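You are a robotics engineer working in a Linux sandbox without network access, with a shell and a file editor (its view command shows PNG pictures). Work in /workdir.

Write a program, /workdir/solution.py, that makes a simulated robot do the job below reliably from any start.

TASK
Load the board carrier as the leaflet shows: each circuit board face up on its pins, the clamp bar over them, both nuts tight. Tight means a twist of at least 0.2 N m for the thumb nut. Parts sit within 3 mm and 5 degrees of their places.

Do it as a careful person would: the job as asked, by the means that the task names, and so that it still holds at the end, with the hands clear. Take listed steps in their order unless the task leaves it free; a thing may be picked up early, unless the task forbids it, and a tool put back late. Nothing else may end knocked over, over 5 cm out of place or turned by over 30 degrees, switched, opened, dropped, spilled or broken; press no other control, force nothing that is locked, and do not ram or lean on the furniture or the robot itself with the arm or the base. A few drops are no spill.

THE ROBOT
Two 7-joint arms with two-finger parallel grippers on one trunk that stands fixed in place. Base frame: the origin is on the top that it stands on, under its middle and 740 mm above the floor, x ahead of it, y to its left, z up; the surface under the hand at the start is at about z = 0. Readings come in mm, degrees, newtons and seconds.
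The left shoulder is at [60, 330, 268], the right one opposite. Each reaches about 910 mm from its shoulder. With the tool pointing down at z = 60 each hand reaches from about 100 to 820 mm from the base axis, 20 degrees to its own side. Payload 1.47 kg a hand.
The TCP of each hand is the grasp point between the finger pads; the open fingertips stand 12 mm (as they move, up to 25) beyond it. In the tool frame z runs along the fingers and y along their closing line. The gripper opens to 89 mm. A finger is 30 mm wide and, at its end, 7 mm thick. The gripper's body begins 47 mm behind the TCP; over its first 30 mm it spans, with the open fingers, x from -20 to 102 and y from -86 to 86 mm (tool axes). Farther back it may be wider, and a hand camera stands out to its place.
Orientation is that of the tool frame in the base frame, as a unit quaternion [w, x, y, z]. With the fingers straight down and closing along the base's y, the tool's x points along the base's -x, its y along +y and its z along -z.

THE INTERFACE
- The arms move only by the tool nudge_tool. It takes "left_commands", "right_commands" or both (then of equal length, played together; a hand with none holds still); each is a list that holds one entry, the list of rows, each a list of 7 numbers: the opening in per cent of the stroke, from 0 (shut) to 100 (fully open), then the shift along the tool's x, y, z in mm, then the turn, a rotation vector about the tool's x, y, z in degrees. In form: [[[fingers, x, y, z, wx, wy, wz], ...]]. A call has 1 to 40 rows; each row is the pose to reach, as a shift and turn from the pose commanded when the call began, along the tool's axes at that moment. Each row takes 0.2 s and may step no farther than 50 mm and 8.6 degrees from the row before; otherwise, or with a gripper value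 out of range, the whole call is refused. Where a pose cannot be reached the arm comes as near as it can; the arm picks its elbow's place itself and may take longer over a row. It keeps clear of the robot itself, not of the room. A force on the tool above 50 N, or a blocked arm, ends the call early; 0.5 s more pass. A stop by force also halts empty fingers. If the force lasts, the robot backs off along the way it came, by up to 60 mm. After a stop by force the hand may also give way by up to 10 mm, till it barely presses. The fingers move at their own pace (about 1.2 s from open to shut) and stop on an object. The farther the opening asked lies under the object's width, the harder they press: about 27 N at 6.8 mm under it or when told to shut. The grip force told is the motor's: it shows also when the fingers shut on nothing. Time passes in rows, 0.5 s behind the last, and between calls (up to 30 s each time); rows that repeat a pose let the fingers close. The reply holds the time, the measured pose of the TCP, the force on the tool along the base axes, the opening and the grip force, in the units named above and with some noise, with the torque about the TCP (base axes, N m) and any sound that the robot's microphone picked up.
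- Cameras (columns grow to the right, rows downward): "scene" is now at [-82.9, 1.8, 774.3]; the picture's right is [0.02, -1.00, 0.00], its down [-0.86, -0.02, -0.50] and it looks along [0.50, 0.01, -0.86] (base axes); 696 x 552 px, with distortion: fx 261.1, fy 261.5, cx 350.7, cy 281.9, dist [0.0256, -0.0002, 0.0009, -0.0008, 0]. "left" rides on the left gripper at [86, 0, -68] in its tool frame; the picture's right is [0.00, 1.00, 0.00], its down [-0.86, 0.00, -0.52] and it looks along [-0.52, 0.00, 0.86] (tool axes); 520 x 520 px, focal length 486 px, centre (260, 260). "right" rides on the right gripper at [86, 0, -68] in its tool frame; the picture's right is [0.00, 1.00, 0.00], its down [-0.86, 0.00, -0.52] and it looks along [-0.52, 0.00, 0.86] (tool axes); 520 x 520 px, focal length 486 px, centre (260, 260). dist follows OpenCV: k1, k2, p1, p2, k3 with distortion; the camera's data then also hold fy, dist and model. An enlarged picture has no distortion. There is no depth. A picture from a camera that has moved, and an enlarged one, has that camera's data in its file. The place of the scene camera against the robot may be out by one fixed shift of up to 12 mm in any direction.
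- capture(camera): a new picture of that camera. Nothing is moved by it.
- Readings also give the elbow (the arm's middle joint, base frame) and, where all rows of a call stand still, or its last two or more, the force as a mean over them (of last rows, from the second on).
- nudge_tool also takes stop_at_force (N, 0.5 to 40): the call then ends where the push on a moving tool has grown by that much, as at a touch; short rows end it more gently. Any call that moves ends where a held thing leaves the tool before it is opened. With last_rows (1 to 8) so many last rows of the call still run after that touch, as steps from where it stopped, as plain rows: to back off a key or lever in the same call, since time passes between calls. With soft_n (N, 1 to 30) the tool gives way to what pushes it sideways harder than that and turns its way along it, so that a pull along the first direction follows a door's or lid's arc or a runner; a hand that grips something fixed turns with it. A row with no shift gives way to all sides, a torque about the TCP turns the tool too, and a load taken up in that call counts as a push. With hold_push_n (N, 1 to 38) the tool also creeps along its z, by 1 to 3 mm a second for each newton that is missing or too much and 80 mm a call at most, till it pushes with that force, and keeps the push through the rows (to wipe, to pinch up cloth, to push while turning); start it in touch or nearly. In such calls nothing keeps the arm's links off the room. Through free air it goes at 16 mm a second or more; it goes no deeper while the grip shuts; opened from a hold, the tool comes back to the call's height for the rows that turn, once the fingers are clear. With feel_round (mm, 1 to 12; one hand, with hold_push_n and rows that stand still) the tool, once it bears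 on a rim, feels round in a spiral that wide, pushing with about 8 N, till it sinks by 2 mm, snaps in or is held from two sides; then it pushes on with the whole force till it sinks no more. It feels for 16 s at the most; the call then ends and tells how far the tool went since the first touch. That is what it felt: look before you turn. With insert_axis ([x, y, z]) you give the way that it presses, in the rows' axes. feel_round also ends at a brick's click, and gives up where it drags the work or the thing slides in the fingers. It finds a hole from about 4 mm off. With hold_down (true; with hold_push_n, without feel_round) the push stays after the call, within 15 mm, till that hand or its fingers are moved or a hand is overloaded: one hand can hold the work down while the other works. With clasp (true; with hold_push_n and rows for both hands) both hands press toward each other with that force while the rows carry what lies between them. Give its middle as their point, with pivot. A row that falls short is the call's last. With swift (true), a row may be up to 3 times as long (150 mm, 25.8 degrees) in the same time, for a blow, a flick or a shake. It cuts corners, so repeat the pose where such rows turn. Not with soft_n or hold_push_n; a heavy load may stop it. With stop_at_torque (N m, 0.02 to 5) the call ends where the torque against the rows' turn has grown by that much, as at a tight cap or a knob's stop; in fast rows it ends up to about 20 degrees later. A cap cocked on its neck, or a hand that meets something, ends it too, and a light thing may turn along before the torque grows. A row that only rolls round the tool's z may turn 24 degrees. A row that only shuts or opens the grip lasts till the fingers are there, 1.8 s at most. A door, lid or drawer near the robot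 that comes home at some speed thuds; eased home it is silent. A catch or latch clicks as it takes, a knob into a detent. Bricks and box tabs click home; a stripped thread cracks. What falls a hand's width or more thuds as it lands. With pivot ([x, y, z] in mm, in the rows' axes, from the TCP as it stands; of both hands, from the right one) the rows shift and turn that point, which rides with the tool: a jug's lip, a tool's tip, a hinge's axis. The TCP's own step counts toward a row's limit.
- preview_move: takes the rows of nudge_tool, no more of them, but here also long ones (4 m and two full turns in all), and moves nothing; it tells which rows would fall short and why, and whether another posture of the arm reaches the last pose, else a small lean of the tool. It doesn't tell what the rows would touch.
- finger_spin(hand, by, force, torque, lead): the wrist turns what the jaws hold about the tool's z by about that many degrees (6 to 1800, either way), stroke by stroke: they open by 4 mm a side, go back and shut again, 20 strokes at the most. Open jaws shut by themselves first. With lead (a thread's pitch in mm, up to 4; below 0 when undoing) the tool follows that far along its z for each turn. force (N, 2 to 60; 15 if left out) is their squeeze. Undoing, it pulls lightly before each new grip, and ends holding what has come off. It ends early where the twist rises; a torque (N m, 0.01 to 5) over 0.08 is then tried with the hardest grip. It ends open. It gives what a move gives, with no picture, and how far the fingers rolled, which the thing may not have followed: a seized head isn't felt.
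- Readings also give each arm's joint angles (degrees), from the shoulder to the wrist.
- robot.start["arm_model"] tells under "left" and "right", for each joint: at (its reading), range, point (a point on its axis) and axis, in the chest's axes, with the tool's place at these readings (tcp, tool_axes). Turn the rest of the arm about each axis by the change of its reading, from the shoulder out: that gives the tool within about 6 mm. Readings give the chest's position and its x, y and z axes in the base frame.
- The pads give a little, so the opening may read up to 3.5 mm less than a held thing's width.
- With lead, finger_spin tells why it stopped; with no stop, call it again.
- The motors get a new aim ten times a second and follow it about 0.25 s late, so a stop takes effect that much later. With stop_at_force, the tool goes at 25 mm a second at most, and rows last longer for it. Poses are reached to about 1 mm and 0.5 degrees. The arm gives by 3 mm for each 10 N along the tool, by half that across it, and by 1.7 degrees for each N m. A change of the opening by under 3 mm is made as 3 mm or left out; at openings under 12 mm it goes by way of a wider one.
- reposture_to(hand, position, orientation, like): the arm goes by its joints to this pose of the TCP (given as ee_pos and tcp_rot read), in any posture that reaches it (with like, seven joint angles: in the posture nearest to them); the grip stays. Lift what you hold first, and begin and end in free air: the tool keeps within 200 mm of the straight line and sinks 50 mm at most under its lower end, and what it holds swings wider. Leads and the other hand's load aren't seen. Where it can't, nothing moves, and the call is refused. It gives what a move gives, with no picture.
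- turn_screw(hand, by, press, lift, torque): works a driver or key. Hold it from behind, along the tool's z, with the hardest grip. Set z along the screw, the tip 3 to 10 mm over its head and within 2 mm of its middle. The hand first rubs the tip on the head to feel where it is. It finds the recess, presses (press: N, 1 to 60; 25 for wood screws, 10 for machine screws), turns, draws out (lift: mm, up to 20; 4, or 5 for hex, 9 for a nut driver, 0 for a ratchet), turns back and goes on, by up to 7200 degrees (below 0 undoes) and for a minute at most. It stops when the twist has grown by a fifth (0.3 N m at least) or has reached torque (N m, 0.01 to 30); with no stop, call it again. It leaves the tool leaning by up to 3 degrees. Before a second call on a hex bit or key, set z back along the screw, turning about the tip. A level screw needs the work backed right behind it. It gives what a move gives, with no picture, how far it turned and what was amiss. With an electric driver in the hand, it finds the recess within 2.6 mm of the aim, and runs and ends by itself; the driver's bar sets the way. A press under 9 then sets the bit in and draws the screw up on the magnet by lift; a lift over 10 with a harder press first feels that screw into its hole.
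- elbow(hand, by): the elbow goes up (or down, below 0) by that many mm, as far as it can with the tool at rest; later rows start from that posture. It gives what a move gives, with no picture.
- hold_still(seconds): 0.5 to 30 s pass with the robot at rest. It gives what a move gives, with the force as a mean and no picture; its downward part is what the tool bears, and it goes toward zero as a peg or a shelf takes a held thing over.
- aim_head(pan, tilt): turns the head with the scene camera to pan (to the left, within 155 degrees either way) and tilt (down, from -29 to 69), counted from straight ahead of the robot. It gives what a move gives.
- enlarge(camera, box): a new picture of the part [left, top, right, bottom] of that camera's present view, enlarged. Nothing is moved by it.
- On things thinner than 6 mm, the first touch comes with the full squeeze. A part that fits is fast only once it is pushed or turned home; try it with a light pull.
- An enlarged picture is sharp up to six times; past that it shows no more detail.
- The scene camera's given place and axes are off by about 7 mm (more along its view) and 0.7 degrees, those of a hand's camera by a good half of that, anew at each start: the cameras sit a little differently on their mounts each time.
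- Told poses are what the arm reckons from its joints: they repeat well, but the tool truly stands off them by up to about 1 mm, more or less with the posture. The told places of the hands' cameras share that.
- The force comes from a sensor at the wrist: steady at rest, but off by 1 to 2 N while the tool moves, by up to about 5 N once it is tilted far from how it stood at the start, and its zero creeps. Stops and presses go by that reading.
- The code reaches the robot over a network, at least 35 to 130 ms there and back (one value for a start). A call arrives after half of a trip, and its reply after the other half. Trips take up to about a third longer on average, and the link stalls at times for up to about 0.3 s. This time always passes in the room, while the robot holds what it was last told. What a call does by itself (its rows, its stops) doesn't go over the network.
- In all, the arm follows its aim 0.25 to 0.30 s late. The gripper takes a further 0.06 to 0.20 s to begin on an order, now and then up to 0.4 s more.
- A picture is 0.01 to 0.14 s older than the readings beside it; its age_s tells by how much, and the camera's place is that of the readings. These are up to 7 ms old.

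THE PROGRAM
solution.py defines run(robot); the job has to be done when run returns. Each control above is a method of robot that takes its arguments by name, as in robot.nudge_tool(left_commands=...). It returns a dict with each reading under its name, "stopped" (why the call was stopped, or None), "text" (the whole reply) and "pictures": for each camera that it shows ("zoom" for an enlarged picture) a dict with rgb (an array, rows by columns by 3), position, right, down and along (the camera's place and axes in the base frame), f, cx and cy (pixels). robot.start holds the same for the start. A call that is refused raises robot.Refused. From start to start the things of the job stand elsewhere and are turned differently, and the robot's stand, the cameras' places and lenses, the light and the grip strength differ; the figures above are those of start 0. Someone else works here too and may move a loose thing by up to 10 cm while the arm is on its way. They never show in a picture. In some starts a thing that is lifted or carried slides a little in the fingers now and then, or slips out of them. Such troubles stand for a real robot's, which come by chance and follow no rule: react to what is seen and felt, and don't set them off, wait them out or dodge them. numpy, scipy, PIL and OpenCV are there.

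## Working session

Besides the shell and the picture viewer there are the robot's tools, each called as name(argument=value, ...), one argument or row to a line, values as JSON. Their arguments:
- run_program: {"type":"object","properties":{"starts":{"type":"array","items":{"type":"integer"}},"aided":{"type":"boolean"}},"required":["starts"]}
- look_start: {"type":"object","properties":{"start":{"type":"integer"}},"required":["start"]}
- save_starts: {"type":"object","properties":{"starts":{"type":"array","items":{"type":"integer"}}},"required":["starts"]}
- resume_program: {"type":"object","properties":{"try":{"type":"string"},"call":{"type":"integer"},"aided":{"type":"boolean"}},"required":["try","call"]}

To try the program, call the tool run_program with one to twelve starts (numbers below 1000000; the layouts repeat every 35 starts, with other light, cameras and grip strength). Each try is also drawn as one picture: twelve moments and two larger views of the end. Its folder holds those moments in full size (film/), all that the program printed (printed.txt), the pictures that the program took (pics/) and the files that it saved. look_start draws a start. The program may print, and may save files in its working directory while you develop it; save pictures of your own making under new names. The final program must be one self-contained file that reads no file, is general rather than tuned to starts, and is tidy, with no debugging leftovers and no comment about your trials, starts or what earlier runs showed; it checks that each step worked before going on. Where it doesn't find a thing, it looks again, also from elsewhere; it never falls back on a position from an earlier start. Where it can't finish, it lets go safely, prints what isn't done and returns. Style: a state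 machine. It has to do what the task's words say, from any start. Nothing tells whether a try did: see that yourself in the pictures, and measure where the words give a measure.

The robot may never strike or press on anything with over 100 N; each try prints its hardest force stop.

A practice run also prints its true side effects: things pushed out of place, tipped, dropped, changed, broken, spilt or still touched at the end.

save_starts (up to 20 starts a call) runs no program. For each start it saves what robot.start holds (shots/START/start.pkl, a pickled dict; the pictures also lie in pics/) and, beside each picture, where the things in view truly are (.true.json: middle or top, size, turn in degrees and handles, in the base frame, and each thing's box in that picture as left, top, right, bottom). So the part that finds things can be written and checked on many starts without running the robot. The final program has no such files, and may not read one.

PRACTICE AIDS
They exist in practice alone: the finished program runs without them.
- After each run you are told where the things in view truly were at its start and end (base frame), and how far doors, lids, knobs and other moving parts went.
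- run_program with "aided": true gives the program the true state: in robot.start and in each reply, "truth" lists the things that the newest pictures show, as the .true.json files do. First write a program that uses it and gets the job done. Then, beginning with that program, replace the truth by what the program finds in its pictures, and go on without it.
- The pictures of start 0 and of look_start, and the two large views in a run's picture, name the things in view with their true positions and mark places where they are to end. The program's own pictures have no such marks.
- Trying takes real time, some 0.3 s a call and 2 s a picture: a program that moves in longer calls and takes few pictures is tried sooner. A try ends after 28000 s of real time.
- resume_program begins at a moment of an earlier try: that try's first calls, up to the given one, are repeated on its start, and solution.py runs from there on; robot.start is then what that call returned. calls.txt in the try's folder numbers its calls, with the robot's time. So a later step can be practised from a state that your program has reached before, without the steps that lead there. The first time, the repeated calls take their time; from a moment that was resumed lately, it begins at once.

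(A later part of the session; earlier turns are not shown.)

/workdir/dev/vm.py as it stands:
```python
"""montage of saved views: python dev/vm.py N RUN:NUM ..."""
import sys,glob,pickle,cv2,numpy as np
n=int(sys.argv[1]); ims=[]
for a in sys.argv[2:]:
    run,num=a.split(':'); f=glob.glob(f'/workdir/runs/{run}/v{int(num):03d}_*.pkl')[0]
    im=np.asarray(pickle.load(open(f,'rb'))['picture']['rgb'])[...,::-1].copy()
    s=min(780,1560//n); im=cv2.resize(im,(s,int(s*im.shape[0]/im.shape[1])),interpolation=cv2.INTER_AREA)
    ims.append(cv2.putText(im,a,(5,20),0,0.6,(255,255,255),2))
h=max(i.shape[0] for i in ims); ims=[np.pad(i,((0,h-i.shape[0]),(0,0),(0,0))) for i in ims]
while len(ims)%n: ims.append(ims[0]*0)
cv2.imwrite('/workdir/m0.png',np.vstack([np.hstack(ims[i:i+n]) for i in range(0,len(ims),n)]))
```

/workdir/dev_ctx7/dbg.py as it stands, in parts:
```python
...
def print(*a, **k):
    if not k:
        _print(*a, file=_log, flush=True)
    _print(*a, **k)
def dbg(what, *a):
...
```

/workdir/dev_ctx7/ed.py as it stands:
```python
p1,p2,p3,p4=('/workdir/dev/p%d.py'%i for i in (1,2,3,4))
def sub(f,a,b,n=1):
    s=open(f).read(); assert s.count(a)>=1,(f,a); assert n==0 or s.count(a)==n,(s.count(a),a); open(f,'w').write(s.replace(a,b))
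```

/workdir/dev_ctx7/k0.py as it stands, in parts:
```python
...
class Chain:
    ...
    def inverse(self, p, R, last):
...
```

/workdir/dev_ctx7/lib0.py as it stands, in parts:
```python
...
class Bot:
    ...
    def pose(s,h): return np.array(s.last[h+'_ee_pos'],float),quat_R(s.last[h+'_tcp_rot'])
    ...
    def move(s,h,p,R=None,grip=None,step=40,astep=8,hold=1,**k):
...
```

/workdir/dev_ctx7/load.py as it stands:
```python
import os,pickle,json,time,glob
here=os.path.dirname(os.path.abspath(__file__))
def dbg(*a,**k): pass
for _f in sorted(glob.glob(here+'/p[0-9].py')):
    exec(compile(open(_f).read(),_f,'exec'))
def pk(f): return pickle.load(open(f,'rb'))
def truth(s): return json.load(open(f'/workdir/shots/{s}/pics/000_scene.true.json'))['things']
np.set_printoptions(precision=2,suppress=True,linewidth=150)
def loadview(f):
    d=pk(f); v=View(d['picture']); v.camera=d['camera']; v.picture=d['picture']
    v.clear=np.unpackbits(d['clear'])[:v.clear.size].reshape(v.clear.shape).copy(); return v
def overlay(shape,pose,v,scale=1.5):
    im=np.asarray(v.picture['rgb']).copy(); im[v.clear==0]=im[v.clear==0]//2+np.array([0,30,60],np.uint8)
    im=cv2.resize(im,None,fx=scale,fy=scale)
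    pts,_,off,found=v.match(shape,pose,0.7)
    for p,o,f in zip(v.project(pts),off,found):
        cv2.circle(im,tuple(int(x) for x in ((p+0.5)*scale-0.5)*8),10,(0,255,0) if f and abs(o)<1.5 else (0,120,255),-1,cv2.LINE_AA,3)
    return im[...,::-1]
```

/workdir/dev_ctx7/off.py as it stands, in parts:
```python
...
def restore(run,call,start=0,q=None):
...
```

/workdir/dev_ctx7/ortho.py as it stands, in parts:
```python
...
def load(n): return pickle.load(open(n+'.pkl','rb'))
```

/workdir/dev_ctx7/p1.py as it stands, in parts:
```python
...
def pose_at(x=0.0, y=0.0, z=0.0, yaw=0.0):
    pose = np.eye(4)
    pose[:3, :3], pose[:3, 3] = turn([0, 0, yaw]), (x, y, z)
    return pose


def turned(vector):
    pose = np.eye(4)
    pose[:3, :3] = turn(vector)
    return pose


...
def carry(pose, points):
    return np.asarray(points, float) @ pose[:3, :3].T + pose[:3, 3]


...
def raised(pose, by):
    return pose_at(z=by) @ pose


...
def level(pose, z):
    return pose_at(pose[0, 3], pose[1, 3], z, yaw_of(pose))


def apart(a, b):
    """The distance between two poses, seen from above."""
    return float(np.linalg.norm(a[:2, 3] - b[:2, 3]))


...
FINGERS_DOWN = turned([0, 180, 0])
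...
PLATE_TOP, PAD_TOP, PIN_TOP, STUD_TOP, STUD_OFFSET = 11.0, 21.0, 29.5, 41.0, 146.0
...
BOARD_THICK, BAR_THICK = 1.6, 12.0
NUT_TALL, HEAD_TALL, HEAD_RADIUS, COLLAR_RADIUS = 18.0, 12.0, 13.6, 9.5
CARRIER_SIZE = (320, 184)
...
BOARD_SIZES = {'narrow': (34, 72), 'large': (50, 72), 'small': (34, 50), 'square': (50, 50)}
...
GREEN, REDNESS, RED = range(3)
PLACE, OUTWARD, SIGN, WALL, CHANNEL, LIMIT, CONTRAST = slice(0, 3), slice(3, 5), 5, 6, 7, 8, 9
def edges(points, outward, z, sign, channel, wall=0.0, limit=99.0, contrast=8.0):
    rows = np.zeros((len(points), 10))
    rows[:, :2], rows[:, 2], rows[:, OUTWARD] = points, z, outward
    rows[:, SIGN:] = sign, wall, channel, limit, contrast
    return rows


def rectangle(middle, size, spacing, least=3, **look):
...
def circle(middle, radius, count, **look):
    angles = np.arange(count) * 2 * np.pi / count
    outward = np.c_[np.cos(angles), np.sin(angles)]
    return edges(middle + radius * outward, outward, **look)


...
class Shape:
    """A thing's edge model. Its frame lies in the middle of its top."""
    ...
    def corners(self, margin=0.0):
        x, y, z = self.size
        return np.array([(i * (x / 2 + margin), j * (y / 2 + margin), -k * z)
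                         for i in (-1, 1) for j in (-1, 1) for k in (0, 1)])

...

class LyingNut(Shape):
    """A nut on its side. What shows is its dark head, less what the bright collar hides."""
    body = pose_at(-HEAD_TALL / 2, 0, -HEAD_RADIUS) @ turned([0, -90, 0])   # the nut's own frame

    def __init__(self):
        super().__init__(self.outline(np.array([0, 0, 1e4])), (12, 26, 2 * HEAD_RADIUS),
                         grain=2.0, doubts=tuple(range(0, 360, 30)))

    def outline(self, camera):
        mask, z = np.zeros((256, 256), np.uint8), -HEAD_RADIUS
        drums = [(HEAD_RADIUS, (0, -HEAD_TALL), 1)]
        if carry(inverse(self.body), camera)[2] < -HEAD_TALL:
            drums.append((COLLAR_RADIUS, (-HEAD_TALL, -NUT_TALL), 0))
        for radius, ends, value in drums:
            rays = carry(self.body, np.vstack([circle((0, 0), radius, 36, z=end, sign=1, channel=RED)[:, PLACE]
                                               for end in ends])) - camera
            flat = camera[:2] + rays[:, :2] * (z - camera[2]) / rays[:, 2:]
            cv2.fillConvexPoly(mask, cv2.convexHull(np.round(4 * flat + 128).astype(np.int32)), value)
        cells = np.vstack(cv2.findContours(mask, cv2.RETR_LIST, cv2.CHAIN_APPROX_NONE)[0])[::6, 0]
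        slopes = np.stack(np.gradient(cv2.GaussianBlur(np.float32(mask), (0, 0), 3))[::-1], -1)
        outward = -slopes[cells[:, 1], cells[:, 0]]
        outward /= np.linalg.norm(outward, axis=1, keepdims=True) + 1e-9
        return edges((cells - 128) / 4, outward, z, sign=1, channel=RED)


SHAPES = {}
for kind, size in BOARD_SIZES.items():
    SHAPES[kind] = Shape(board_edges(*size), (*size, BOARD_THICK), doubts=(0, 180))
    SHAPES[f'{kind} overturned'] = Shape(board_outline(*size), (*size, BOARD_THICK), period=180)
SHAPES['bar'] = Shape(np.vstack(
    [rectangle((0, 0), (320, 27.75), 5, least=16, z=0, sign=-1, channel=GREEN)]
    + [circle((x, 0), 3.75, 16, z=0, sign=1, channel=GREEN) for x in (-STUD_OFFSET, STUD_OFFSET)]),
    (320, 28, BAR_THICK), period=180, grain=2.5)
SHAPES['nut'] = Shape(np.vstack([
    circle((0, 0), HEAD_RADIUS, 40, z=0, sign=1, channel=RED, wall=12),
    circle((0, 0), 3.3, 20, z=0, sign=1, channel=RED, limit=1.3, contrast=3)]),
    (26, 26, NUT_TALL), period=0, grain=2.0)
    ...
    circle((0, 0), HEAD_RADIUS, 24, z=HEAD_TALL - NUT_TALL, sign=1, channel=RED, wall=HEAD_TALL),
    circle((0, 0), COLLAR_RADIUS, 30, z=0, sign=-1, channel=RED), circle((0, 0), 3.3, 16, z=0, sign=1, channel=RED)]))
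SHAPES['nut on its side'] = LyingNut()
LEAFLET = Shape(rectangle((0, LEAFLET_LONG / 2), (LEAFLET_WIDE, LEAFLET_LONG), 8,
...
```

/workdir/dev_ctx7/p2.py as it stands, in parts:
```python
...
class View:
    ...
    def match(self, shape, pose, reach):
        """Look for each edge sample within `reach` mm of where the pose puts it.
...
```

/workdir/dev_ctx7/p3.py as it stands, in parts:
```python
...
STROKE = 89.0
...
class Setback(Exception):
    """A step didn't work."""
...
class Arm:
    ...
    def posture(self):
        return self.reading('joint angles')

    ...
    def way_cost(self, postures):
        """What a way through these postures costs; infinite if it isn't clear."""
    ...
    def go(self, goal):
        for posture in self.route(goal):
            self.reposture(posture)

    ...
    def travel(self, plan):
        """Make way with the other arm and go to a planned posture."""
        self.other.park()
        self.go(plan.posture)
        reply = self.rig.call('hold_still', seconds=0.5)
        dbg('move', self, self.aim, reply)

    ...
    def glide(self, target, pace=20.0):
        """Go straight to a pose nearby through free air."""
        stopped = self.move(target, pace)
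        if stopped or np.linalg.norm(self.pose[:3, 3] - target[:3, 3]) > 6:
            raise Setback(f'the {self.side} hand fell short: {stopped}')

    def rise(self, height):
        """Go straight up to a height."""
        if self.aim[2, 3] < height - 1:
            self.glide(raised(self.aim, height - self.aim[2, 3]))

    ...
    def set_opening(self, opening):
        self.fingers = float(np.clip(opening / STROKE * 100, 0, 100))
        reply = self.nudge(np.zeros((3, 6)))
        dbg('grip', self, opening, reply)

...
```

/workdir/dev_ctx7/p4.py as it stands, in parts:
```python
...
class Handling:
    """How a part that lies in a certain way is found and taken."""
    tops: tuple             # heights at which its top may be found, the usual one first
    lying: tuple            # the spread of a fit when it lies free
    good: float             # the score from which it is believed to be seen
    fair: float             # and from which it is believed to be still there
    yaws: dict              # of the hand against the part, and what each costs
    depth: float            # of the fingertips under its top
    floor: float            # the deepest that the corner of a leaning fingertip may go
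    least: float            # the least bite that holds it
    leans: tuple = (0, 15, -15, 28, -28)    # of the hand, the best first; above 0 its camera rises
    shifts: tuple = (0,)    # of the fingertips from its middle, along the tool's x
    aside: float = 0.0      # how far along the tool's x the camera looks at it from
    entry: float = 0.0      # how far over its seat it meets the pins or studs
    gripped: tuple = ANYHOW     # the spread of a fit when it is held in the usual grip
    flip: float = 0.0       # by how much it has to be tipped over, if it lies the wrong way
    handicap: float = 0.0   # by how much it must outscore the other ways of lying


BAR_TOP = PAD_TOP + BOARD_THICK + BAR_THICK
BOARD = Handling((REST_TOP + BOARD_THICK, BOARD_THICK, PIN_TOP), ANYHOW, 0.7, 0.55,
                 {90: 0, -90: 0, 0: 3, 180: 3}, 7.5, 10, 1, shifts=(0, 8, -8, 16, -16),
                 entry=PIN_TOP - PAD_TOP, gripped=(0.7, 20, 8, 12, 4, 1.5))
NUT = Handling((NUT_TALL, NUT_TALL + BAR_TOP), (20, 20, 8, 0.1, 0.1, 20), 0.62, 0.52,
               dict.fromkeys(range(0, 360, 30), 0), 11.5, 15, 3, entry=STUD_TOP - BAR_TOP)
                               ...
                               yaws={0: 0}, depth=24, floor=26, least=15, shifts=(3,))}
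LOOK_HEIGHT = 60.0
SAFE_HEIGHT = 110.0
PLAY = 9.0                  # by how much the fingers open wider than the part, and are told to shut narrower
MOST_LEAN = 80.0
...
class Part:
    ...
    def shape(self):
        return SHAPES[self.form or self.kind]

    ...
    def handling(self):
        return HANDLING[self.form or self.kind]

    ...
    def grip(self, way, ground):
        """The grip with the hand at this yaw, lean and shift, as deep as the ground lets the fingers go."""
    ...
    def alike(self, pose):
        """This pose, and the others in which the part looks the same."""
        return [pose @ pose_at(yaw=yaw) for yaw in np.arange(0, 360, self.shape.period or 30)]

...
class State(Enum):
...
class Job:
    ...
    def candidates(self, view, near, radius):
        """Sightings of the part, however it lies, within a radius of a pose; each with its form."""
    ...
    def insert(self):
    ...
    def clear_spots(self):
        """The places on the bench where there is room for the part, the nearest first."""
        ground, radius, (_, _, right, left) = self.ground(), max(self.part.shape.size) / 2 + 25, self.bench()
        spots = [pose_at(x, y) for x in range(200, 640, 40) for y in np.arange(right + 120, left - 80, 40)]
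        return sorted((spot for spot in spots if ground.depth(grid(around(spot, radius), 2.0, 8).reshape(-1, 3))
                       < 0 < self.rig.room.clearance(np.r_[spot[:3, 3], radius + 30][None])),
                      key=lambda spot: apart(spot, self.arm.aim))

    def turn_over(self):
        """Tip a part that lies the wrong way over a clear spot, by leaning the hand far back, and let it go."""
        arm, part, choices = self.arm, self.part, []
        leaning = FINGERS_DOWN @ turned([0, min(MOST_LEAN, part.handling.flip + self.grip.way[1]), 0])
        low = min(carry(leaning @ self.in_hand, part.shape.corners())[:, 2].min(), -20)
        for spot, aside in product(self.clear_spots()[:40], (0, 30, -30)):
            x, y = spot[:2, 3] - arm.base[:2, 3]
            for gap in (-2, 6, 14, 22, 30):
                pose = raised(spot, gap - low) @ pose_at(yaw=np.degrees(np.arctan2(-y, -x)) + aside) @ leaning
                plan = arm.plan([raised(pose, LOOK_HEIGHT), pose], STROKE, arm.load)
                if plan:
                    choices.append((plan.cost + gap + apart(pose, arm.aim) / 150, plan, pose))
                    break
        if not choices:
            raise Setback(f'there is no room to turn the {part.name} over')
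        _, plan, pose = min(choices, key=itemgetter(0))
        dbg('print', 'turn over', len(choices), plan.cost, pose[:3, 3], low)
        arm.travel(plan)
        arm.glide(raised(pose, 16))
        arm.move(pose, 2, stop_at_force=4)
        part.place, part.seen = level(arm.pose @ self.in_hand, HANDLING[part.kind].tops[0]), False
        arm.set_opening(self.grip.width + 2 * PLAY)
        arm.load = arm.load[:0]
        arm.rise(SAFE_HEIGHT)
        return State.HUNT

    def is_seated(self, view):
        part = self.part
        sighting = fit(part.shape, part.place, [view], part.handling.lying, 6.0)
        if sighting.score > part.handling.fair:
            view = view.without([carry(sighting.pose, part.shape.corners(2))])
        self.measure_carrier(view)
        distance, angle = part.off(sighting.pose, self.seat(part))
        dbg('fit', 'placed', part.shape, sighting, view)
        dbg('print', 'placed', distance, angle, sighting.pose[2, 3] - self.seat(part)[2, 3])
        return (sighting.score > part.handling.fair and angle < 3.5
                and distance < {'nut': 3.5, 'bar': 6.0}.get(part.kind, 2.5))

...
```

```bash
cd /workdir; cat dev/ed.py; cat > /tmp/e1.py <<'E'
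import sys; sys.path.insert(0,'/workdir/dev')
from ed import *
s=open(p1).read()
a=s.index('class LyingNut(Shape):'); b=s.index('SHAPES = {}')
s=s[:a]+'''class LyingNut(Shape):
    """A nut that has tipped over by an angle. What shows is its dark head, less what the bright collar hides."""

    def __init__(self, angle):
        self.body = pose_at(z=-HEAD_RADIUS) @ turned([0, -angle, 0]) @ pose_at(z=HEAD_TALL / 2)     # the nut's frame
        super().__init__(self.outline(np.array([0, 0, 1e4])), (12, 26, 2 * HEAD_RADIUS),
                         grain=2.0, doubts=tuple(range(0, 360, 30)))

    def outline(self, camera):
        def ring(radius, z):
            """A ring round the nut's axis, as the camera sees it on the level of the head's middle."""
            rays = carry(self.body, circle((0, 0), radius, 24, z=z, sign=1, channel=RED)[:, PLACE]) - camera
            return camera[:2] - rays[:, :2] * (HEAD_RADIUS + camera[2]) / rays[:, 2:]

        def paint(radius, ends, value):
            points = np.vstack([ring(radius, end) for end in ends])
            cv2.fillConvexPoly(mask, cv2.convexHull(np.round(4 * points + 128).astype(np.int32)), value)

        def unit(vectors):
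            return vectors / (np.linalg.norm(vectors, axis=1, keepdims=True) + 1e-9)

        mask, facing = np.zeros((256, 256), np.uint8), unit(carry(inverse(self.body), [camera]))[0, 2]
        paint(HEAD_RADIUS, (0, -HEAD_TALL), 1)
        if facing < 0:
            paint(COLLAR_RADIUS, (-HEAD_TALL, -NUT_TALL), 0)
        cells = np.vstack(cv2.findContours(mask, cv2.RETR_LIST, cv2.CHAIN_APPROX_NONE)[0])[::6, 0]
        slopes = np.stack(np.gradient(cv2.GaussianBlur(np.float32(mask), (0, 0), 3))[::-1], -1)
        rows = [edges((cells - 128) / 4, -unit(slopes[cells[:, 1], cells[:, 0]]), -HEAD_RADIUS, 1, RED)]
        if facing > 0.6:
            hole = ring(NUT_BORE, 0)
            rows.append(edges(hole, unit(hole - hole.mean(axis=0)), -HEAD_RADIUS, 1, RED, limit=1.3, contrast=3))
        return np.vstack(rows)


'''+s[b:]
open(p1,'w').write(s)
sub(p1,"NUT_TALL, HEAD_TALL, HEAD_RADIUS, COLLAR_RADIUS = 18.0, 12.0, 13.6, 9.5","NUT_TALL, HEAD_TALL, HEAD_RADIUS, COLLAR_RADIUS, NUT_BORE = 18.0, 12.0, 13.6, 9.5, 3.3\nNUT_LEAN = 58.0     # of a nut that rests on the rims of its collar and its head")
sub(p1,"circle((0, 0), 3.3, 20, z=0","circle((0, 0), NUT_BORE, 20, z=0")
sub(p1,"    circle((0, 0), COLLAR_RADIUS, 30, z=0, sign=-1, channel=RED), circle((0, 0), 3.3, 16, z=0, sign=1, channel=RED)]))","    circle((0, 0), COLLAR_RADIUS, 30, z=0, sign=-1, channel=RED),\n    circle((0, 0), NUT_BORE, 16, z=0, sign=1, channel=RED)]))")
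sub(p1,"SHAPES['nut on its side'] = LyingNut()","SHAPES['nut on its side'], SHAPES['nut leaning'] = LyingNut(90), LyingNut(NUT_LEAN)")
sub(p1,"""    (320, 28, BAR_THICK), period=180, grain=2.5)
""","""    (320, 28, BAR_THICK), period=180, grain=2.5)
SHAPES['bar on its side'] = Shape(rectangle((0, 0), (320, BAR_THICK), 5, least=8, z=0, sign=-1, channel=GREEN),
                                  (320, 12, 28), period=180, grain=2.5)
""")
sub(p4,"    flip: float = 0.0       # by how much it has to be tipped over, if it lies the wrong way","    flip: tuple = ()        # the turn about the tool's x and y that tips it over, if it lies the wrong way")
s=open(p4).read()
a=s.index("NUT = Handling("); b=s.index("LOOK_HEIGHT = 60.0")
s=s[:a]+'''BAR = Handling((BAR_THICK, BAR_TOP), (20, 20, 8, 0.1, 3, 20), 0.78, 0.7, {0: 0, 180: 0}, 9, 9, 2, aside=110,
               entry=STUD_TOP - BAR_TOP + BAR_THICK, gripped=(0.01, 20, 8, 0.1, 12, 20))
NUT = Handling((NUT_TALL, NUT_TALL + BAR_TOP), (20, 20, 8, 0.1, 0.1, 20), 0.62, 0.52,
               dict.fromkeys(range(0, 360, 30), 0), 11.5, 15, 3, entry=STUD_TOP - BAR_TOP)
FALLEN_NUT = replace(NUT, good=0.72, fair=0.55, leans=(-28, -15, 0, 15), flip=(0, 90))
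LYING_NUT = replace(FALLEN_NUT, tops=(2 * HEAD_RADIUS, 42, 60), lying=(20, 20, 8, 0.1, 0.1, 40),
                    yaws={0: 0}, depth=24, floor=26, least=15, shifts=(3,))
HANDLING = {
    **dict.fromkeys(BOARD_SIZES, BOARD),
    **{f'{kind} overturned': replace(BOARD, good=0.88, fair=0.6, leans=(-28, -22), flip=(0, 110), handicap=0.35)
       for kind in BOARD_SIZES},
    'bar': BAR,
    'bar on its side': replace(BAR, tops=(28, 55), depth=12, floor=12, least=4, flip=(40, 0), handicap=0.05),
    'nut': NUT,
    'nut overturned': replace(FALLEN_NUT, depth=16.5, floor=18, least=10),
    'nut on its side': LYING_NUT,
    'nut leaning': replace(LYING_NUT, flip=(0, NUT_LEAN), handicap=0.05)}
'''+s[b:]
open(p4,'w').write(s)
E
python /tmp/e1.py; (timeout 570 python dev/t_sight.py nut 029_start12 029_start19 > /tmp/a.txt &  timeout 570 python dev/t_sight.py nut 029_start3 029_start23 028_start0 028_start3 028_start12 028_start19 > /tmp/b.txt; wait); cat /tmp/a.txt /tmp/b.txt
```

```text
p1,p2,p3,p4=('/workdir/dev/p%d.py'%i for i in (1,2,3,4))
def sub(f,a,b,n=1):
    s=open(f).read(); assert s.count(a)>=1,(f,a); assert n==0 or s.count(a)==n,(s.count(a),a); open(f,'w').write(s.replace(a,b))
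start12 v070_left HUNT nut true [457. 233.  13.] 128 90 -> ('nut_on_its_side', array([-1., -1., -3.]), 38, 0, np.float64(1.0)) 3s
start12 v071_left APPR nut true [457. 233.  13.] 128 90 -> ('nut_on_its_side', array([-3., -2.,  1.]), 37, 0, np.float64(0.86)) 2s
start12 v084_left HUNT nut true [669. 218.  16.] 111 90 -> NONE 3s
start12 v086_left HUNT nut true [669. 218.  16.] 111 90 -> NONE 2s
start12 v088_left HUNT nut true [669. 218.  16.] 111 90 -> NONE 3s
start12 v192_left HUNT nut true [457. -75.  12.] 63 58 -> NONE 4s
start12 v193_right HUNT nut true [457. -75.  12.] 63 58 -> ('nut_leaning', array([ 2., -3.,  5.]), 98, 0, np.float64(0.87)) 3s
start12 v194_right HUNT nut true [457. -75.  12.] 63 58 -> NONE 4s
start19 v096_left HUNT nut true [530. 367.   9.] -128 180 -> ('nut_leaning', array([-6., -5.,  5.]), 41, 0, np.float64(0.76)) 2s
start19 v097_left APPR nut true [530. 367.   9.] -128 180 -> ('nut_overturned', array([ 0., -0.,  0.]), 0, 0, np.float64(0.93)) 1s
start19 v098_left APPR nut true [530. 367.   9.] -128 180 -> ('nut_overturned', array([-0.,  0.,  0.]), 0, 0, np.float64(0.74)) 1s
start19 v107_left HUNT nut true [470. 431.  12.] -31 58 -> ('nut_leaning', array([ 1., -2.,  2.]), 110, 0, np.float64(1.0)) 3s
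start19 v108_left APPR nut true [470. 431.  12.] -31 58 -> ('nut_leaning', array([ 1., -3.,  2.]), 111, 0, np.float64(1.0)) 1s
start19 v113_left HUNT nut true [470. 431.  12.] -31 58 -> ('nut_leaning', array([ 1., -3.,  2.]), 111, 0, np.float64(0.99)) 4s
start19 v149_right HUNT nut true [273. -99.  35.] 93 90 -> ('nut_on_its_side', array([-2.,  2., -2.]), 4, 0, np.float64(1.0)) 4s
start19 v150_left APPR nut true [273. -99.  35.] 93 90 -> NONE 3s
start19 v155_right HUNT nut true [273. -99.  35.] 93 90 -> ('nut_on_its_side', array([-2., -1.,  3.]), 3, 0, np.float64(1.0)) 0s
start19 v174_right HUNT nut true [ 238. -407.    9.] -48 180 -> ('nut_overturned', array([0., 1., 0.]), 0, 0, np.float64(0.96)) 3s
start19 v175_right APPR nut true [ 238. -407.    9.] -48 180 -> ('nut_overturned', array([-0.,  0.,  0.]), 0, 0, np.float64(0.67)) 1s
start3 v071_right APPR nut true [541. 111.   9.] -110 0 -> ('nut', array([-0., -1.,  0.]), 0, 0, np.float64(0.82)) 1s
start3 v077_right APPR nut true [520.  87.   9.] -125 0 -> ('nut', array([-0., -0.,  0.]), 0, 0, np.float64(0.87)) 2s
start3 v085_right APPR nut true [ 486. -323.    9.] 167 0 -> ('nut', array([ 0., -1.,  0.]), 0, 0, np.float64(0.8)) 1s
start3 v096_right HUNT nut true [ 358. -457.    9.] 81 180 -> ('nut_overturned', array([ 2., -8., -4.]), 0, 0, np.float64(0.87)) 3s
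start3 v097_right APPR nut true [ 358. -457.    9.] 81 180 -> ('nut_overturned', array([-0., -0.,  0.]), 0, 0, np.float64(0.86)) 1s
start23 v063_left HUNT nut true [418. 284.  13.] -29 90 -> ('nut_on_its_side', array([ 1., -1., -3.]), 60, 0, np.float64(1.0)) 3s
start23 v064_left APPR nut true [418. 284.  13.] -29 90 -> ('nut_on_its_side', array([-1., -3.,  1.]), 61, 0, np.float64(0.77)) 2s
start23 v073_left HUNT nut true [733. 365.   9.] 169 0 -> NONE 3s
start23 v076_left HUNT nut true [733. 365.   9.] 169 0 -> NONE 2s
start23 v101_left HUNT nut true [733. 365.   9.] 169 0 -> NONE 1s
start23 v121_left APPR nut true [448.  45.   9.] -175 0 -> ('nut', array([ 1., -1.,  0.]), 0, 0, np.float64(0.77)) 1s
start23 v127_left HUNT nut true [379.  -2.  23.] -100 90 -> ('nut_on_its_side', array([ 5., -0., -2.]), 168, 0, np.float64(0.99)) 4s
start23 v128_left APPR nut true [379.  -2.  23.] -100 90 -> NONE 0s
start23 v133_right HUNT nut true [379.  -2.  23.] -100 90 -> ('nut_on_its_side', array([ 3., -1.,  1.]), 169, 0, np.float64(0.9)) 3s
start23 v143_right APPR nut true [ 340. -123.   11.] -109 14 -> ('nut', array([ 2.,  1., -2.]), 0, 0, np.float64(0.62)) 2s
start23 v145_right APPR nut true [ 340. -123.   11.] -109 14 -> ('nut', array([ 2., -1., -2.]), 0, 0, np.float64(0.6)) 2s
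start23 v151_right APPR nut true [ 340. -123.   11.] -109 14 -> ('nut', array([1., 2., 1.]), 0, 0, np.float64(0.67)) 2s
start3 v066_left HUNT nut true [541. 166.  13.] 118 90 -> ('nut_on_its_side', array([2., 1., 1.]), -154, 0, np.float64(0.94)) 4s
start3 v067_left APPR nut true [541. 166.  13.] 118 90 -> ('nut_on_its_side', array([3., 2., 1.]), -152, 0, np.float64(0.83)) 1s
start3 v097_right APPR nut true [ 362. -242.    9.] 157 0 -> ('nut', array([ 1., -0.,  0.]), 0, 0, np.float64(0.8)) 2s
start3 v103_right HUNT nut true [ 406. -288.    9.] 169 180 -> ('nut_overturned', array([-3.,  1., -4.]), 0, 0, np.float64(0.77)) 3s
start3 v104_right APPR nut true [ 406. -288.    9.] 169 180 -> ('nut_overturned', array([ 0., -0.,  0.]), 0, 0, np.float64(0.87)) 1s
start3 v109_right HUNT nut true [ 406. -288.    9.] 169 180 -> ('nut_overturned', array([ 0., -1.,  0.]), 0, 0, np.float64(0.93)) 4s
start19 v085_left APPR nut true [397. 284.   9.] 15 0 -> ('nut', array([ 1., -0.,  0.]), 0, 0, np.float64(0.82)) 2s
start19 v091_left HUNT nut true [405. 348.  13.] -56 90 -> ('nut_on_its_side', array([4., 2., 1.]), -146, 0, np.float64(0.97)) 4s
start19 v092_left APPR nut true [405. 348.  13.] -56 90 -> ('nut_on_its_side', array([3., 2., 1.]), -146, 0, np.float64(0.85)) 2s
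start19 v097_left HUNT nut true [405. 348.  13.] -56 90 -> ('nut_on_its_side', array([ 1.,  2., -4.]), -147, 0, np.float64(1.0)) 0s
```

```bash
cd /workdir; cat > dev/t_nut.py <<'E'
"""margins of the upright nut over the fallen forms in normal close looks"""
import sys,re; sys.path.insert(0,'/workdir/dev')
from off import *
job=restore('029_start3',322); job.rig.room.leaflet=None
for run in sys.argv[1:]:
    state=None
    for l in open(f'{run}/log.txt'):
        m=re.match(r'STATE (\w+) (.*) t=',l)
        if m: state=m[1]
        m=re.match(r'\s+fit nut (\S+) \[(.*?)\]',l)
        if m and state=='APPROACH':
            try: view=loadview(f'{run}/{m[1]}.pkl')
            except Exception as e: print(run,e); continue
            p=np.array(m[2].split(),float); part=job.part
            for o in job.nuts: o.seen=o.done=False
            part.place=pose_at(*p); part.form='nut'; part.seen=True
            best={}
            for s,f in job.candidates(view,part.place,25):
                if s.seen>0.45 and s.score>best.get(f,(0,))[0]: best[f]=(round(float(s.score),2),round(s.pose[2,3]-p[2]))
            print(run[5:],m[1],p.round(),best,flush=True)
E
(python dev/t_nut.py runs/024_start[4-7]* > /tmp/a.txt & python dev/t_nut.py runs/024_start[189]* runs/027* > /tmp/b.txt; wait); cat /tmp/a.txt /tmp/b.txt | sed 's/nut //g' | cut -c1-170; python dev/vm.py 4 029_start19:150 029_start23:128 029_start12:192 029_start12:194
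```

```text
024_start72 v057_left [348. 413.  18.] {'nut': (0.9, 0), 'overturned': (0.31, -1), 'on its side': (0.56, 9), 'leaning': (0.73, 15)}
024_start72 v065_left [296. 126.  34.] {'nut': (0.87, 23), 'overturned': (0.45, 18), 'on its side': (0.71, 24), 'leaning': (0.65, 33)}
024_start72 v071_left [297. 136.  56.] {'nut': (0.87, 0), 'overturned': (0.43, -4), 'on its side': (0.5, -2), 'leaning': (0.63, 12)}
024_start72 v074_right [ 441. -292.   19.] {'nut': (0.82, 0), 'overturned': (0.34, 4), 'on its side': (0.5, 8), 'leaning': (0.64, 15)}
024_start72 v078_left [297. 136.  54.] {'nut': (0.85, 0), 'overturned': (0.41, 0), 'on its side': (0.5, 21), 'leaning': (0.63, 12)}
024_start72 v081_right [ 287. -155.   53.] {'nut': (0.9, 0), 'overturned': (0.33, -17), 'on its side': (0.6, -25), 'leaning': (0.64, 15)}
024_start72 v084_left [297. 136.  52.] {'nut': (0.83, 0), 'overturned': (0.44, 1), 'on its side': (0.56, 16), 'leaning': (0.66, 15)}
024_start77 v054_right [ 533. -220.   18.] {'nut': (0.82, 0), 'overturned': (0.3, 9), 'on its side': (0.53, 9), 'leaning': (0.64, 13)}
024_start77 v058_left [538. 372.  18.] {'nut': (0.77, 0), 'overturned': (0.33, 4), 'on its side': (0.41, 13), 'leaning': (0.59, 17)}
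024_start77 v060_right [255.  96.  52.] {'nut': (0.85, 0), 'overturned': (0.36, 4), 'on its side': (0.59, 9), 'leaning': (0.73, 14)}
024_start77 v064_right [386.  30.  54.] {'nut': (0.8, 0), 'overturned': (0.24, 6), 'on its side': (0.57, 7), 'leaning': (0.66, 13)}
024_start77 v067_right [126. 163.  52.] {'nut': (0.87, 0), 'overturned': (0.29, -3), 'on its side': (0.6, -43), 'leaning': (0.59, 1)}
024_start77 v070_right [386.  30.  53.] {'nut': (0.78, 0), 'overturned': (0.29, -20), 'on its side': (0.57, -14), 'leaning': (0.66, 14)}
024_start78 v055_left [492. 301.  18.] {'nut': (0.78, 0), 'overturned': (0.24, 6), 'on its side': (0.56, 10), 'leaning': (0.63, 16)}
024_start78 v059_right [ 431. -185.   18.] {'nut': (0.88, 0), 'overturned': (0.33, 7), 'on its side': (0.52, 10), 'leaning': (0.69, 18)}
024_start78 v063_left [302. 180.  53.] {'nut': (0.8, 0), 'overturned': (0.36, 0), 'on its side': (0.55, 2), 'leaning': (0.63, 14)}
024_start78 v066_right [ 268. -110.   53.] {'nut': (0.78, 0), 'overturned': (0.31, -18), 'on its side': (0.53, 6), 'leaning': (0.68, 10)}
024_start78 v069_left [302. 180.  52.] {'nut': (0.75, 0), 'overturned': (0.34, 2), 'on its side': (0.52, 4), 'leaning': (0.66, 11)}
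024_start101 v053_right [365. 229.  18.] {'nut': (0.85, 0), 'overturned': (0.26, 6), 'on its side': (0.54, 8), 'leaning': (0.69, 13)}
024_start101 v057_right [ 441. -201.   18.] {'nut': (0.87, 0), 'overturned': (0.33, 5), 'on its side': (0.51, 7), 'leaning': (0.62, 15)}
024_start101 v061_right [213. 210.  54.] {'nut': (0.77, 0), 'overturned': (0.26, -19), 'on its side': (0.65, -15), 'leaning': (0.64, 10)}
024_start101 v064_right [220. -82.  52.] {'nut': (0.78, 0), 'overturned': (0.36, -10), 'on its side': (0.56, 3), 'leaning': (0.71, 11)}
024_start104 v055_left [485. 355.  18.] {'nut': (0.9, 0), 'overturned': (0.24, 6), 'on its side': (0.54, 10), 'leaning': (0.68, 14)}
024_start104 v059_right [ 417. -273.   18.] {'nut': (0.78, 0), 'overturned': (0.24, 6), 'on its side': (0.46, 11), 'leaning': (0.63, 16)}
024_start104 v063_right [283. 264.  54.] {'nut': (0.78, 0), 'overturned': (0.33, -17), 'on its side': (0.51, 6), 'leaning': (0.68, 15)}
024_start104 v066_right [233. -24.  52.] {'nut': (0.88, 0), 'overturned': (0.34, 4), 'on its side': (0.56, 10), 'leaning': (0.66, 14)}
024_start85 v054_right [ 526. -304.   19.] {'nut': (0.77, 0), 'overturned': (0.31, 4), 'on its side': (0.4, 11), 'leaning': (0.6, 13)}
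024_start85 v056_left [248. -21.  53.] {'nut': (0.87, 0), 'overturned': (0.37, -8), 'on its side': (0.59, 23), 'leaning': (0.75, -52)}
024_start85 v060_right [522. -65.  18.] {'nut': (0.88, 0), 'overturned': (0.26, 7), 'on its side': (0.49, 8), 'leaning': (0.67, 16)}
024_start85 v064_left [ 165. -141.   54.] {'nut': (0.77, 0), 'overturned': (0.34, -16), 'on its side': (0.53, 7), 'leaning': (0.66, 13)}
024_start85 v067_left [332.  99.  52.] {'nut': (0.85, 0), 'overturned': (0.39, 7), 'on its side': (0.53, 6), 'leaning': (0.69, 10)}
024_start88 v054_right [ 509. -179.   17.] {'nut': (0.88, 0), 'overturned': (0.27, 6), 'on its side': (0.52, 10), 'leaning': (0.69, 14)}
024_start88 v058_right [518.  42.  18.] {'nut': (0.85, 0), 'overturned': (0.24, 6), 'on its side': (0.53, 11), 'leaning': (0.64, 14)}
024_start88 v062_right [342. -33.  53.] {'nut': (0.85, 0), 'overturned': (0.31, -17), 'on its side': (0.52, 8), 'leaning': (0.59, 17)}
024_start88 v065_left [392. 255.  52.] {'nut': (0.83, 0), 'overturned': (0.37, 2), 'on its side': (0.63, -10), 'leaning': (0.62, 14)}
024_start88 v068_left [341. -32.  53.] {'nut': (0.78, 0), 'overturned': (0.36, -2), 'on its side': (0.62, -42), 'leaning': (0.68, 15)}
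024_start90 v056_left [437. 305.  17.] {'nut': (0.85, 0), 'overturned': (0.3, 0), 'on its side': (0.49, 12), 'leaning': (0.59, 16)}
024_start90 v060_right [ 442. -381.   18.] {'nut': (0.77, 0), 'overturned': (0.26, 5), 'on its side': (0.53, 10), 'leaning': (0.64, 12)}
024_start90 v064_left [319. 121.  53.] {'nut': (0.82, 0), 'overturned': (0.34, -15), 'on its side': (0.5, -18), 'leaning': (0.63, 17)}
024_start90 v067_right [ 320. -171.   52.] {'nut': (0.88, 0), 'overturned': (0.24, 6), 'on its side': (0.53, 6), 'leaning': (0.64, 11)}
024_start90 v070_left [318. 121.  52.] {'nut': (0.82, 0), 'overturned': (0.33, -12), 'on its side': (0.47, -2), 'leaning': (0.64, 11)}
024_start90 v073_right [ 320. -170.   52.] {'nut': (0.92, 0), 'overturned': (0.24, 6), 'on its side': (0.51, 7), 'leaning': (0.64, 11)}
024_start90 v076_left [318. 121.  51.] {'nut': (0.8, 0), 'overturned': (0.34, -15), 'on its side': (0.55, 2), 'leaning': (0.64, 17)}
024_start90 v079_right [ 320. -171.   52.] {'nut': (0.87, 0), 'overturned': (0.26, 6), 'on its side': (0.53, 4), 'leaning': (0.61, 13)}
024_start90 v082_left [318. 121.  52.] {'nut': (0.82, 0), 'overturned': (0.36, -15), 'on its side': (0.48, 1), 'leaning': (0.64, 12)}
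024_start90 v085_right [ 320. -170.   52.] {'nut': (0.87, 0), 'overturned': (0.27, 6), 'on its side': (0.51, 6), 'leaning': (0.63, 11)}
024_start90 v088_left [318. 121.  51.] {'nut': (0.8, 0), 'overturned': (0.31, -12), 'on its side': (0.46, 13), 'leaning': (0.59, 11)}
024_start90 v091_right [ 320. -171.   52.] {'nut': (0.88, 0), 'overturned': (0.26, -19), 'on its side': (0.53, 6), 'leaning': (0.62, 11)}
024_start90 v094_left [318. 121.  52.] {'nut': (0.78, 0), 'overturned': (0.33, -12), 'on its side': (0.44, 2), 'leaning': (0.64, 11)}
024_start90 v097_right [ 320. -171.   52.] {'nut': (0.87, 0), 'overturned': (0.27, 6), 'on its side': (0.53, 6), 'leaning': (0.64, 11)}
024_start92 v053_right [ 516. -248.   18.] {'nut': (0.78, 0), 'overturned': (0.31, 4), 'on its side': (0.48, 17), 'leaning': (0.66, 16)}
024_start92 v057_left [355. 393.  18.] {'nut': (0.83, 0), 'overturned': (0.3, 1), 'on its side': (0.52, 10), 'leaning': (0.63, 16)}
024_start92 v061_right [ 363. -123.   54.] {'nut': (0.88, 0), 'overturned': (0.33, -19), 'on its side': (0.55, 4), 'leaning': (0.64, 13)}
024_start92 v067_right [ 361. -125.   52.] {'nut': (0.88, 0), 'overturned': (0.36, -22), 'on its side': (0.53, 9), 'leaning': (0.68, 14)}
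024_start92 v073_right [ 361. -125.   53.] {'nut': (0.8, 0), 'overturned': (0.33, -16), 'on its side': (0.57, 6), 'leaning': (0.68, 11)}
024_start92 v076_left [129.  53.  52.] {'nut': (0.73, 0), 'overturned': (0.27, -39), 'on its side': (0.55, -10), 'leaning': (0.63, 13)}
024_start92 v079_right [ 361. -125.   52.] {'nut': (0.8, 0), 'overturned': (0.33, -19), 'on its side': (0.53, 10), 'leaning': (0.64, 12)}
027_start0 v053_left [533. 241.  18.] {'nut': (0.78, 0), 'overturned': (0.27, 6), 'on its side': (0.51, 10), 'leaning': (0.67, 13)}
027_start0 v057_right [ 523. -158.   18.] {'nut': (0.8, 0), 'overturned': (0.31, 4), 'on its side': (0.53, 7), 'leaning': (0.69, 15)}
027_start0 v061_left [301. 113.  53.] {'nut': (0.83, 2), 'overturned': (0.26, 8), 'on its side': (0.53, -9), 'leaning': (0.59, 15)}
027_start0 v064_right [ 348. -174.   53.] {'nut': (0.77, 0), 'overturned': (0.33, -17), 'on its side': (0.52, 4), 'leaning': (0.64, 14)}
```

View /workdir/m0.png

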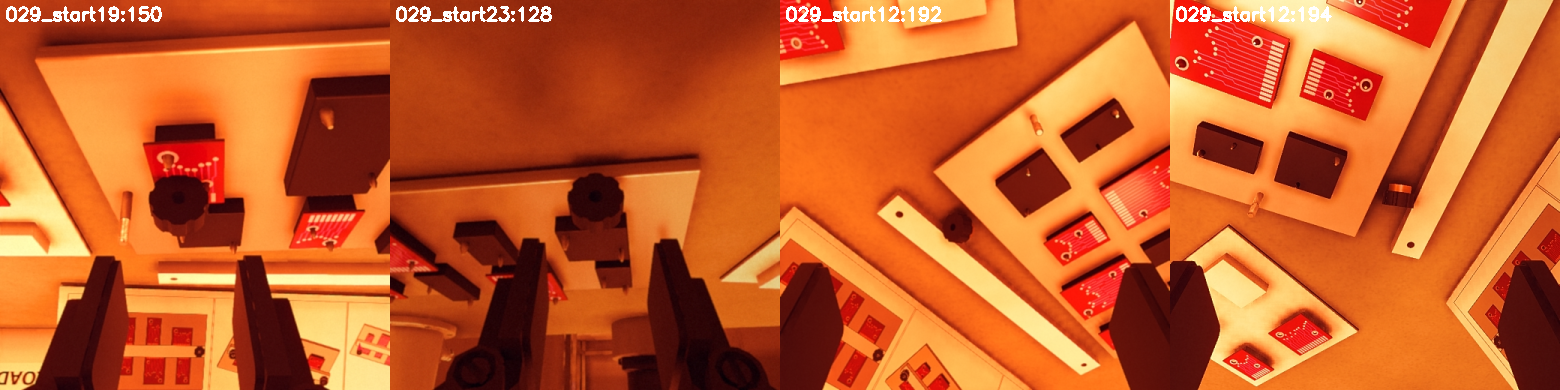

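```bash
cd /workdir; cat > /tmp/e2.py <<'E'
import sys; sys.path.insert(0,'/workdir/dev')
from ed import *
s=open(p4).read()
a=s.index("    def turn_over(self):"); b=s.index("    def is_seated(self, view):")
s=s[:a]+'''    def plan_tipping(self):
        """Where the hand tips the held part over, just above a clear spot, and the plan for getting there."""
        arm, part, choices = self.arm, self.part, []
        leaning = FINGERS_DOWN @ turned([part.handling.flip[0], 0, 0]) @ turned(
            [0, min(MOST_LEAN, part.handling.flip[1] + self.grip.way[1]), 0])
        held = leaning @ self.in_hand
        leaning = pose_at(*-held[:2, 3], max(-carry(held, part.shape.corners())[:, 2].min(), 20)) @ leaning
        spots = [spot @ pose_at(yaw=yaw) for spot in self.clear_spots()[:20] for yaw in range(0, 360, 45)]
        for spot in part.alike(level(part.home, 0)) if part is self.bar else spots:
            for gap in (-2, 8, 18, 30):
                pose = raised(spot, gap) @ leaning
                plan = arm.plan([raised(pose, LOOK_HEIGHT), pose], STROKE, arm.load)
                if plan:
                    way = min(arm.way_cost([arm.posture, plan.posture]), 30)
                    choices.append((plan.cost + way + gap + apart(pose, arm.aim) / 150, plan, pose))
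                    break
        if not choices:
            raise Setback(f'there is no room to turn the {part.name} over')
        dbg('print', 'tipping', [(round(float(c[0]), 1), round(c[1].cost, 1), c[2][:3, 3].round(), c[1].posture.round()) for c in sorted(choices, key=itemgetter(0))[:3]])
        return sorted(choices, key=itemgetter(0))[self.setbacks % len(choices)][1:]

    def turn_over(self):
        """Tip a part that lies the wrong way over, by leaning the hand far, and let it go."""
        arm, part = self.arm, self.part
        plan, pose = self.plan_tipping()
        arm.travel(plan)
        arm.glide(raised(pose, 16))
        arm.move(pose, 2, stop_at_force=4)
        part.place, part.seen = level(arm.pose @ self.in_hand, HANDLING[part.kind].tops[0]), False
        arm.set_opening(self.grip.width + 2 * PLAY)
        arm.load = arm.load[:0]
        arm.glide(raised(arm.aim @ pose_at(z=-20), 3))
        arm.rise(SAFE_HEIGHT)
        return State.HUNT

'''+s[b:]
open(p4,'w').write(s)
E
python /tmp/e2.py; grep -n -A2 "STATE TURN_OVER" runs/029_start*/log.txt | grep -v "^--" | cut -c1-170 | sed 's/  */ /g' | grep -v refused | head -70
```

```text
runs/029_start12/log.txt:388:STATE TURN_OVER first nut t=429 call 249
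runs/029_start12/log.txt-389- turn over 32 4.143737388472325 [520. 320. 42.] -20
runs/029_start12/log.txt-390- go left [424. 178. 269.] q [ 16. -16. 6. 127. 2. 69. -110.] dq 0.7 err [ 0.29 -0.2 -0.38 -0.01 -0.03 -0.07] 
runs/029_start12/log.txt:427:STATE TURN_OVER first nut t=486 call 275
runs/029_start12/log.txt-428- turn over 35 3.949250470095765 [520. 320. 34.] -20
runs/029_start12/log.txt-429- go left [578. 398. 95.] q [ 74. 73. -60. 147. 28. -38. 136.] dq 3.7 err [ 0.21 0.3 -0.25 0.03 -0.15 -0.01] 
runs/029_start19/log.txt:141:STATE TURN_OVER small board on pad 8 t=185 call 102
runs/029_start19/log.txt-142- turn over 69 3.711425783772188 [ 560. -320. 41.9] -35.897189778822735
runs/029_start19/log.txt-143-turn_over: the right arm has no clear way
runs/029_start19/log.txt:146:STATE TURN_OVER small board on pad 8 t=192 call 103
runs/029_start19/log.txt-147- turn over 69 3.711425783772188 [ 560. -320. 41.9] -35.897189778822735
runs/029_start19/log.txt-148-turn_over: the right arm has no clear way
runs/029_start19/log.txt:185:STATE TURN_OVER small board on pad 8 t=247 call 128
runs/029_start19/log.txt-186- turn over 64 3.238174042443369 [ 480. -320. 42.59] -28.5936868731979
runs/029_start19/log.txt-187- go right [ 333. -150. 276.] q [ -7. -7. 22. 118. 24. 100. -8.] dq 0.6 err [-0.18 -0.29 0.26 -0.07 0.17 0.12] 
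runs/029_start19/log.txt:364:STATE TURN_OVER narrow board on pad 6 t=440 call 240
runs/029_start19/log.txt-365- turn over 54 3.349879365857997 [ 520. -320. 42.] -20
runs/029_start19/log.txt-366- go right [288. -12. 156.] q [-59. 19. 114. 137. -18. 55. -28.] dq 2.3 err [-0.33 -0.16 -0.1 0.12 -0.14 -0.05] 
runs/029_start19/log.txt:424:STATE TURN_OVER narrow board on pad 6 t=511 call 272
runs/029_start19/log.txt-425- turn over 59 4.9004535764188955 [ 520. -320. 38.21] -40.211536124932415
runs/029_start19/log.txt-426- go right [ 326. -136. 274.] q [-10. -10. 27. 121. 26. 97. -12.] dq 1.9 err [-0.06 -0.44 0.35 0.05 0.06 -0.22] 
runs/029_start19/log.txt:615:STATE TURN_OVER first nut t=723 call 392
runs/029_start19/log.txt-616- turn over 52 3.6087388205920874 [560. 400. 34.] -20
runs/029_start19/log.txt-617- go left [487. 373. 269.] q [ 46. 5. -45. 106. -14. 87. 26.] dq 4.0 err [ 0.33 -0.29 -0.6 0.08 0.19 0.07] 
runs/029_start19/log.txt:950:STATE TURN_OVER second nut t=1186 call 628
runs/029_start19/log.txt-951- turn over 73 3.796290002584083 [ 320. -440. 18.18] -20.17647282169696
runs/029_start19/log.txt-952- go left [ 284. -215. 97.] q [114. 30. -47. 130. -17. -7. -34.] dq 0.5 err [ 0.64 0.5 -0.14 0.04 0.25 -0.07] 
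runs/029_start19/log.txt:1020:STATE TURN_OVER second nut t=1276 call 675
runs/029_start19/log.txt-1021- turn over 64 2.2814945302540584 [ 480. -400. 37.93] -23.929622178133286
runs/029_start19/log.txt-1022-turn_over: the right arm has no clear way
runs/029_start23/log.txt:369:STATE TURN_OVER first nut t=403 call 237
runs/029_start23/log.txt-370- turn over 63 3.9251138993338457 [520. 380. 34.] -20
runs/029_start23/log.txt-371- go left [396. 188. 269.] q [-10. -31. 33. 136. 8. 65. -94.] dq 0.4 err [ 0.22 -0.25 0.21 -0.34 -0.04 -0.1 ] 
runs/029_start23/log.txt:699:STATE TURN_OVER second nut t=894 call 491
runs/029_start23/log.txt-700- turn over 62 3.5444815752981746 [440. -60. 34.] -20
runs/029_start23/log.txt-701- go right [354. -77. 277.] q [ 24. -4. 6. 113. 17. 89. 8.] dq 1.4 err [-0.01 -0.13 -0.34 -0.15 0.04 0.09] 
runs/029_start3/log.txt:311:STATE TURN_OVER narrow board on pad 1 t=347 call 200
runs/029_start3/log.txt-312- turn over 14 3.7555746403393395 [600. 300. 42.] -20
runs/029_start3/log.txt-313- go left [428. 120. 278.] q [ 54. -13. -16. 123. -17. 68. 4.] dq 3.1 err [-0.27 -0.4 -0.42 -0.1 -0.07 -0.03] 
runs/029_start3/log.txt:546:STATE TURN_OVER second nut t=641 call 357
runs/029_start3/log.txt-547- turn over 53 2.8776871454803183 [ 480. -420. 43.96] -21.963040330518112
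runs/029_start3/log.txt-548-turn_over: the right arm has no clear way
runs/029_start3/log.txt:587:STATE TURN_OVER second nut t=695 call 384
runs/029_start3/log.txt-588- turn over 73 2.254563576766446 [ 480. -460. 38.19] -24.18780806257082
runs/029_start3/log.txt-589-turn_over: the right arm has no clear way
runs/029_start3/log.txt:592:STATE TURN_OVER second nut t=704 call 385
runs/029_start3/log.txt-593- turn over 73 2.254563576766446 [ 480. -460. 38.19] -24.18780806257082
runs/029_start3/log.txt-594-turn_over: the right arm has no clear way
runs/029_start3/log.txt:632:STATE TURN_OVER second nut t=754 call 411
runs/029_start3/log.txt-633- turn over 63 3.624082974165057 [ 480. -420. 34.] -20
runs/029_start3/log.txt-634- go right [ 350. -326. 266.] q [-29. -41. 30. 142. 8. 76. -96.] dq 1.8 err [ 0.34 -0.4 -0.23 0.05 -0.09 0.1 ] 
runs/029_start3/log.txt:671:STATE TURN_OVER second nut t=806 call 437
runs/029_start3/log.txt-672- turn over 65 3.577082494430421 [ 520. -420. 34.] -20
runs/029_start3/log.txt-673- go right [ 455. -379. 269.] q [-44. -3. 27. 113. 17. 87. -54.] dq 12.6 err [-0.44 -0.11 -0.21 -0.03 -0.15 -0.12] 
runs/029_start3/log.txt:707:STATE TURN_OVER second nut t=856 call 462
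runs/029_start3/log.txt-708- turn over 73 2.1301704672000508 [ 560. -420. 38.3] -24.30434995828218
runs/029_start3/log.txt-709- go right [ 535. -395. 150.] q [-97. 28. 82. 131. 4. 38. 50.] dq 1.6 err [-0.29 0.25 0.05 0.2 0.18 0.02] 
runs/029_start3/log.txt:740:STATE TURN_OVER second nut t=905 call 486
runs/029_start3/log.txt-741- turn over 73 2.1744054734596383 [ 600. -420. 38.24] -24.23720367918274
runs/029_start3/log.txt-742- go right [ 571. -388. 150.] q [-86. 32. 74. 125. 1. 38. 52.] dq 3.1 err [ 0.26 0.34 -0.36 0.19 0.17 -0.13] 
runs/029_start3/log.txt:779:STATE TURN_OVER second nut t=961 call 513
runs/029_start3/log.txt-780- turn over 56 3.379902782824032 [ 600. -420. 42.] -20
runs/029_start3/log.txt-781- go right [ 517. -385. 274.] q [ 14. 5. -15. 103. -12. 82. 10.] dq 3.7 err [-0.4 -0.25 0. -0.08 0.17 0.04] 
runs/029_start3/log.txt:811:STATE TURN_OVER second nut t=1010 call 536
runs/029_start3/log.txt-812- turn over 65 3.572720830715047 [ 560. -420. 34.] -20
runs/029_start3/log.txt-813- go right [ 543. -410. 151.] q [ 80. 31. -83. 132. 1. 34. -62.] dq 2.2 err [-0.26 -0.14 0.28 -0.16 0.21 0.2 ] 
```

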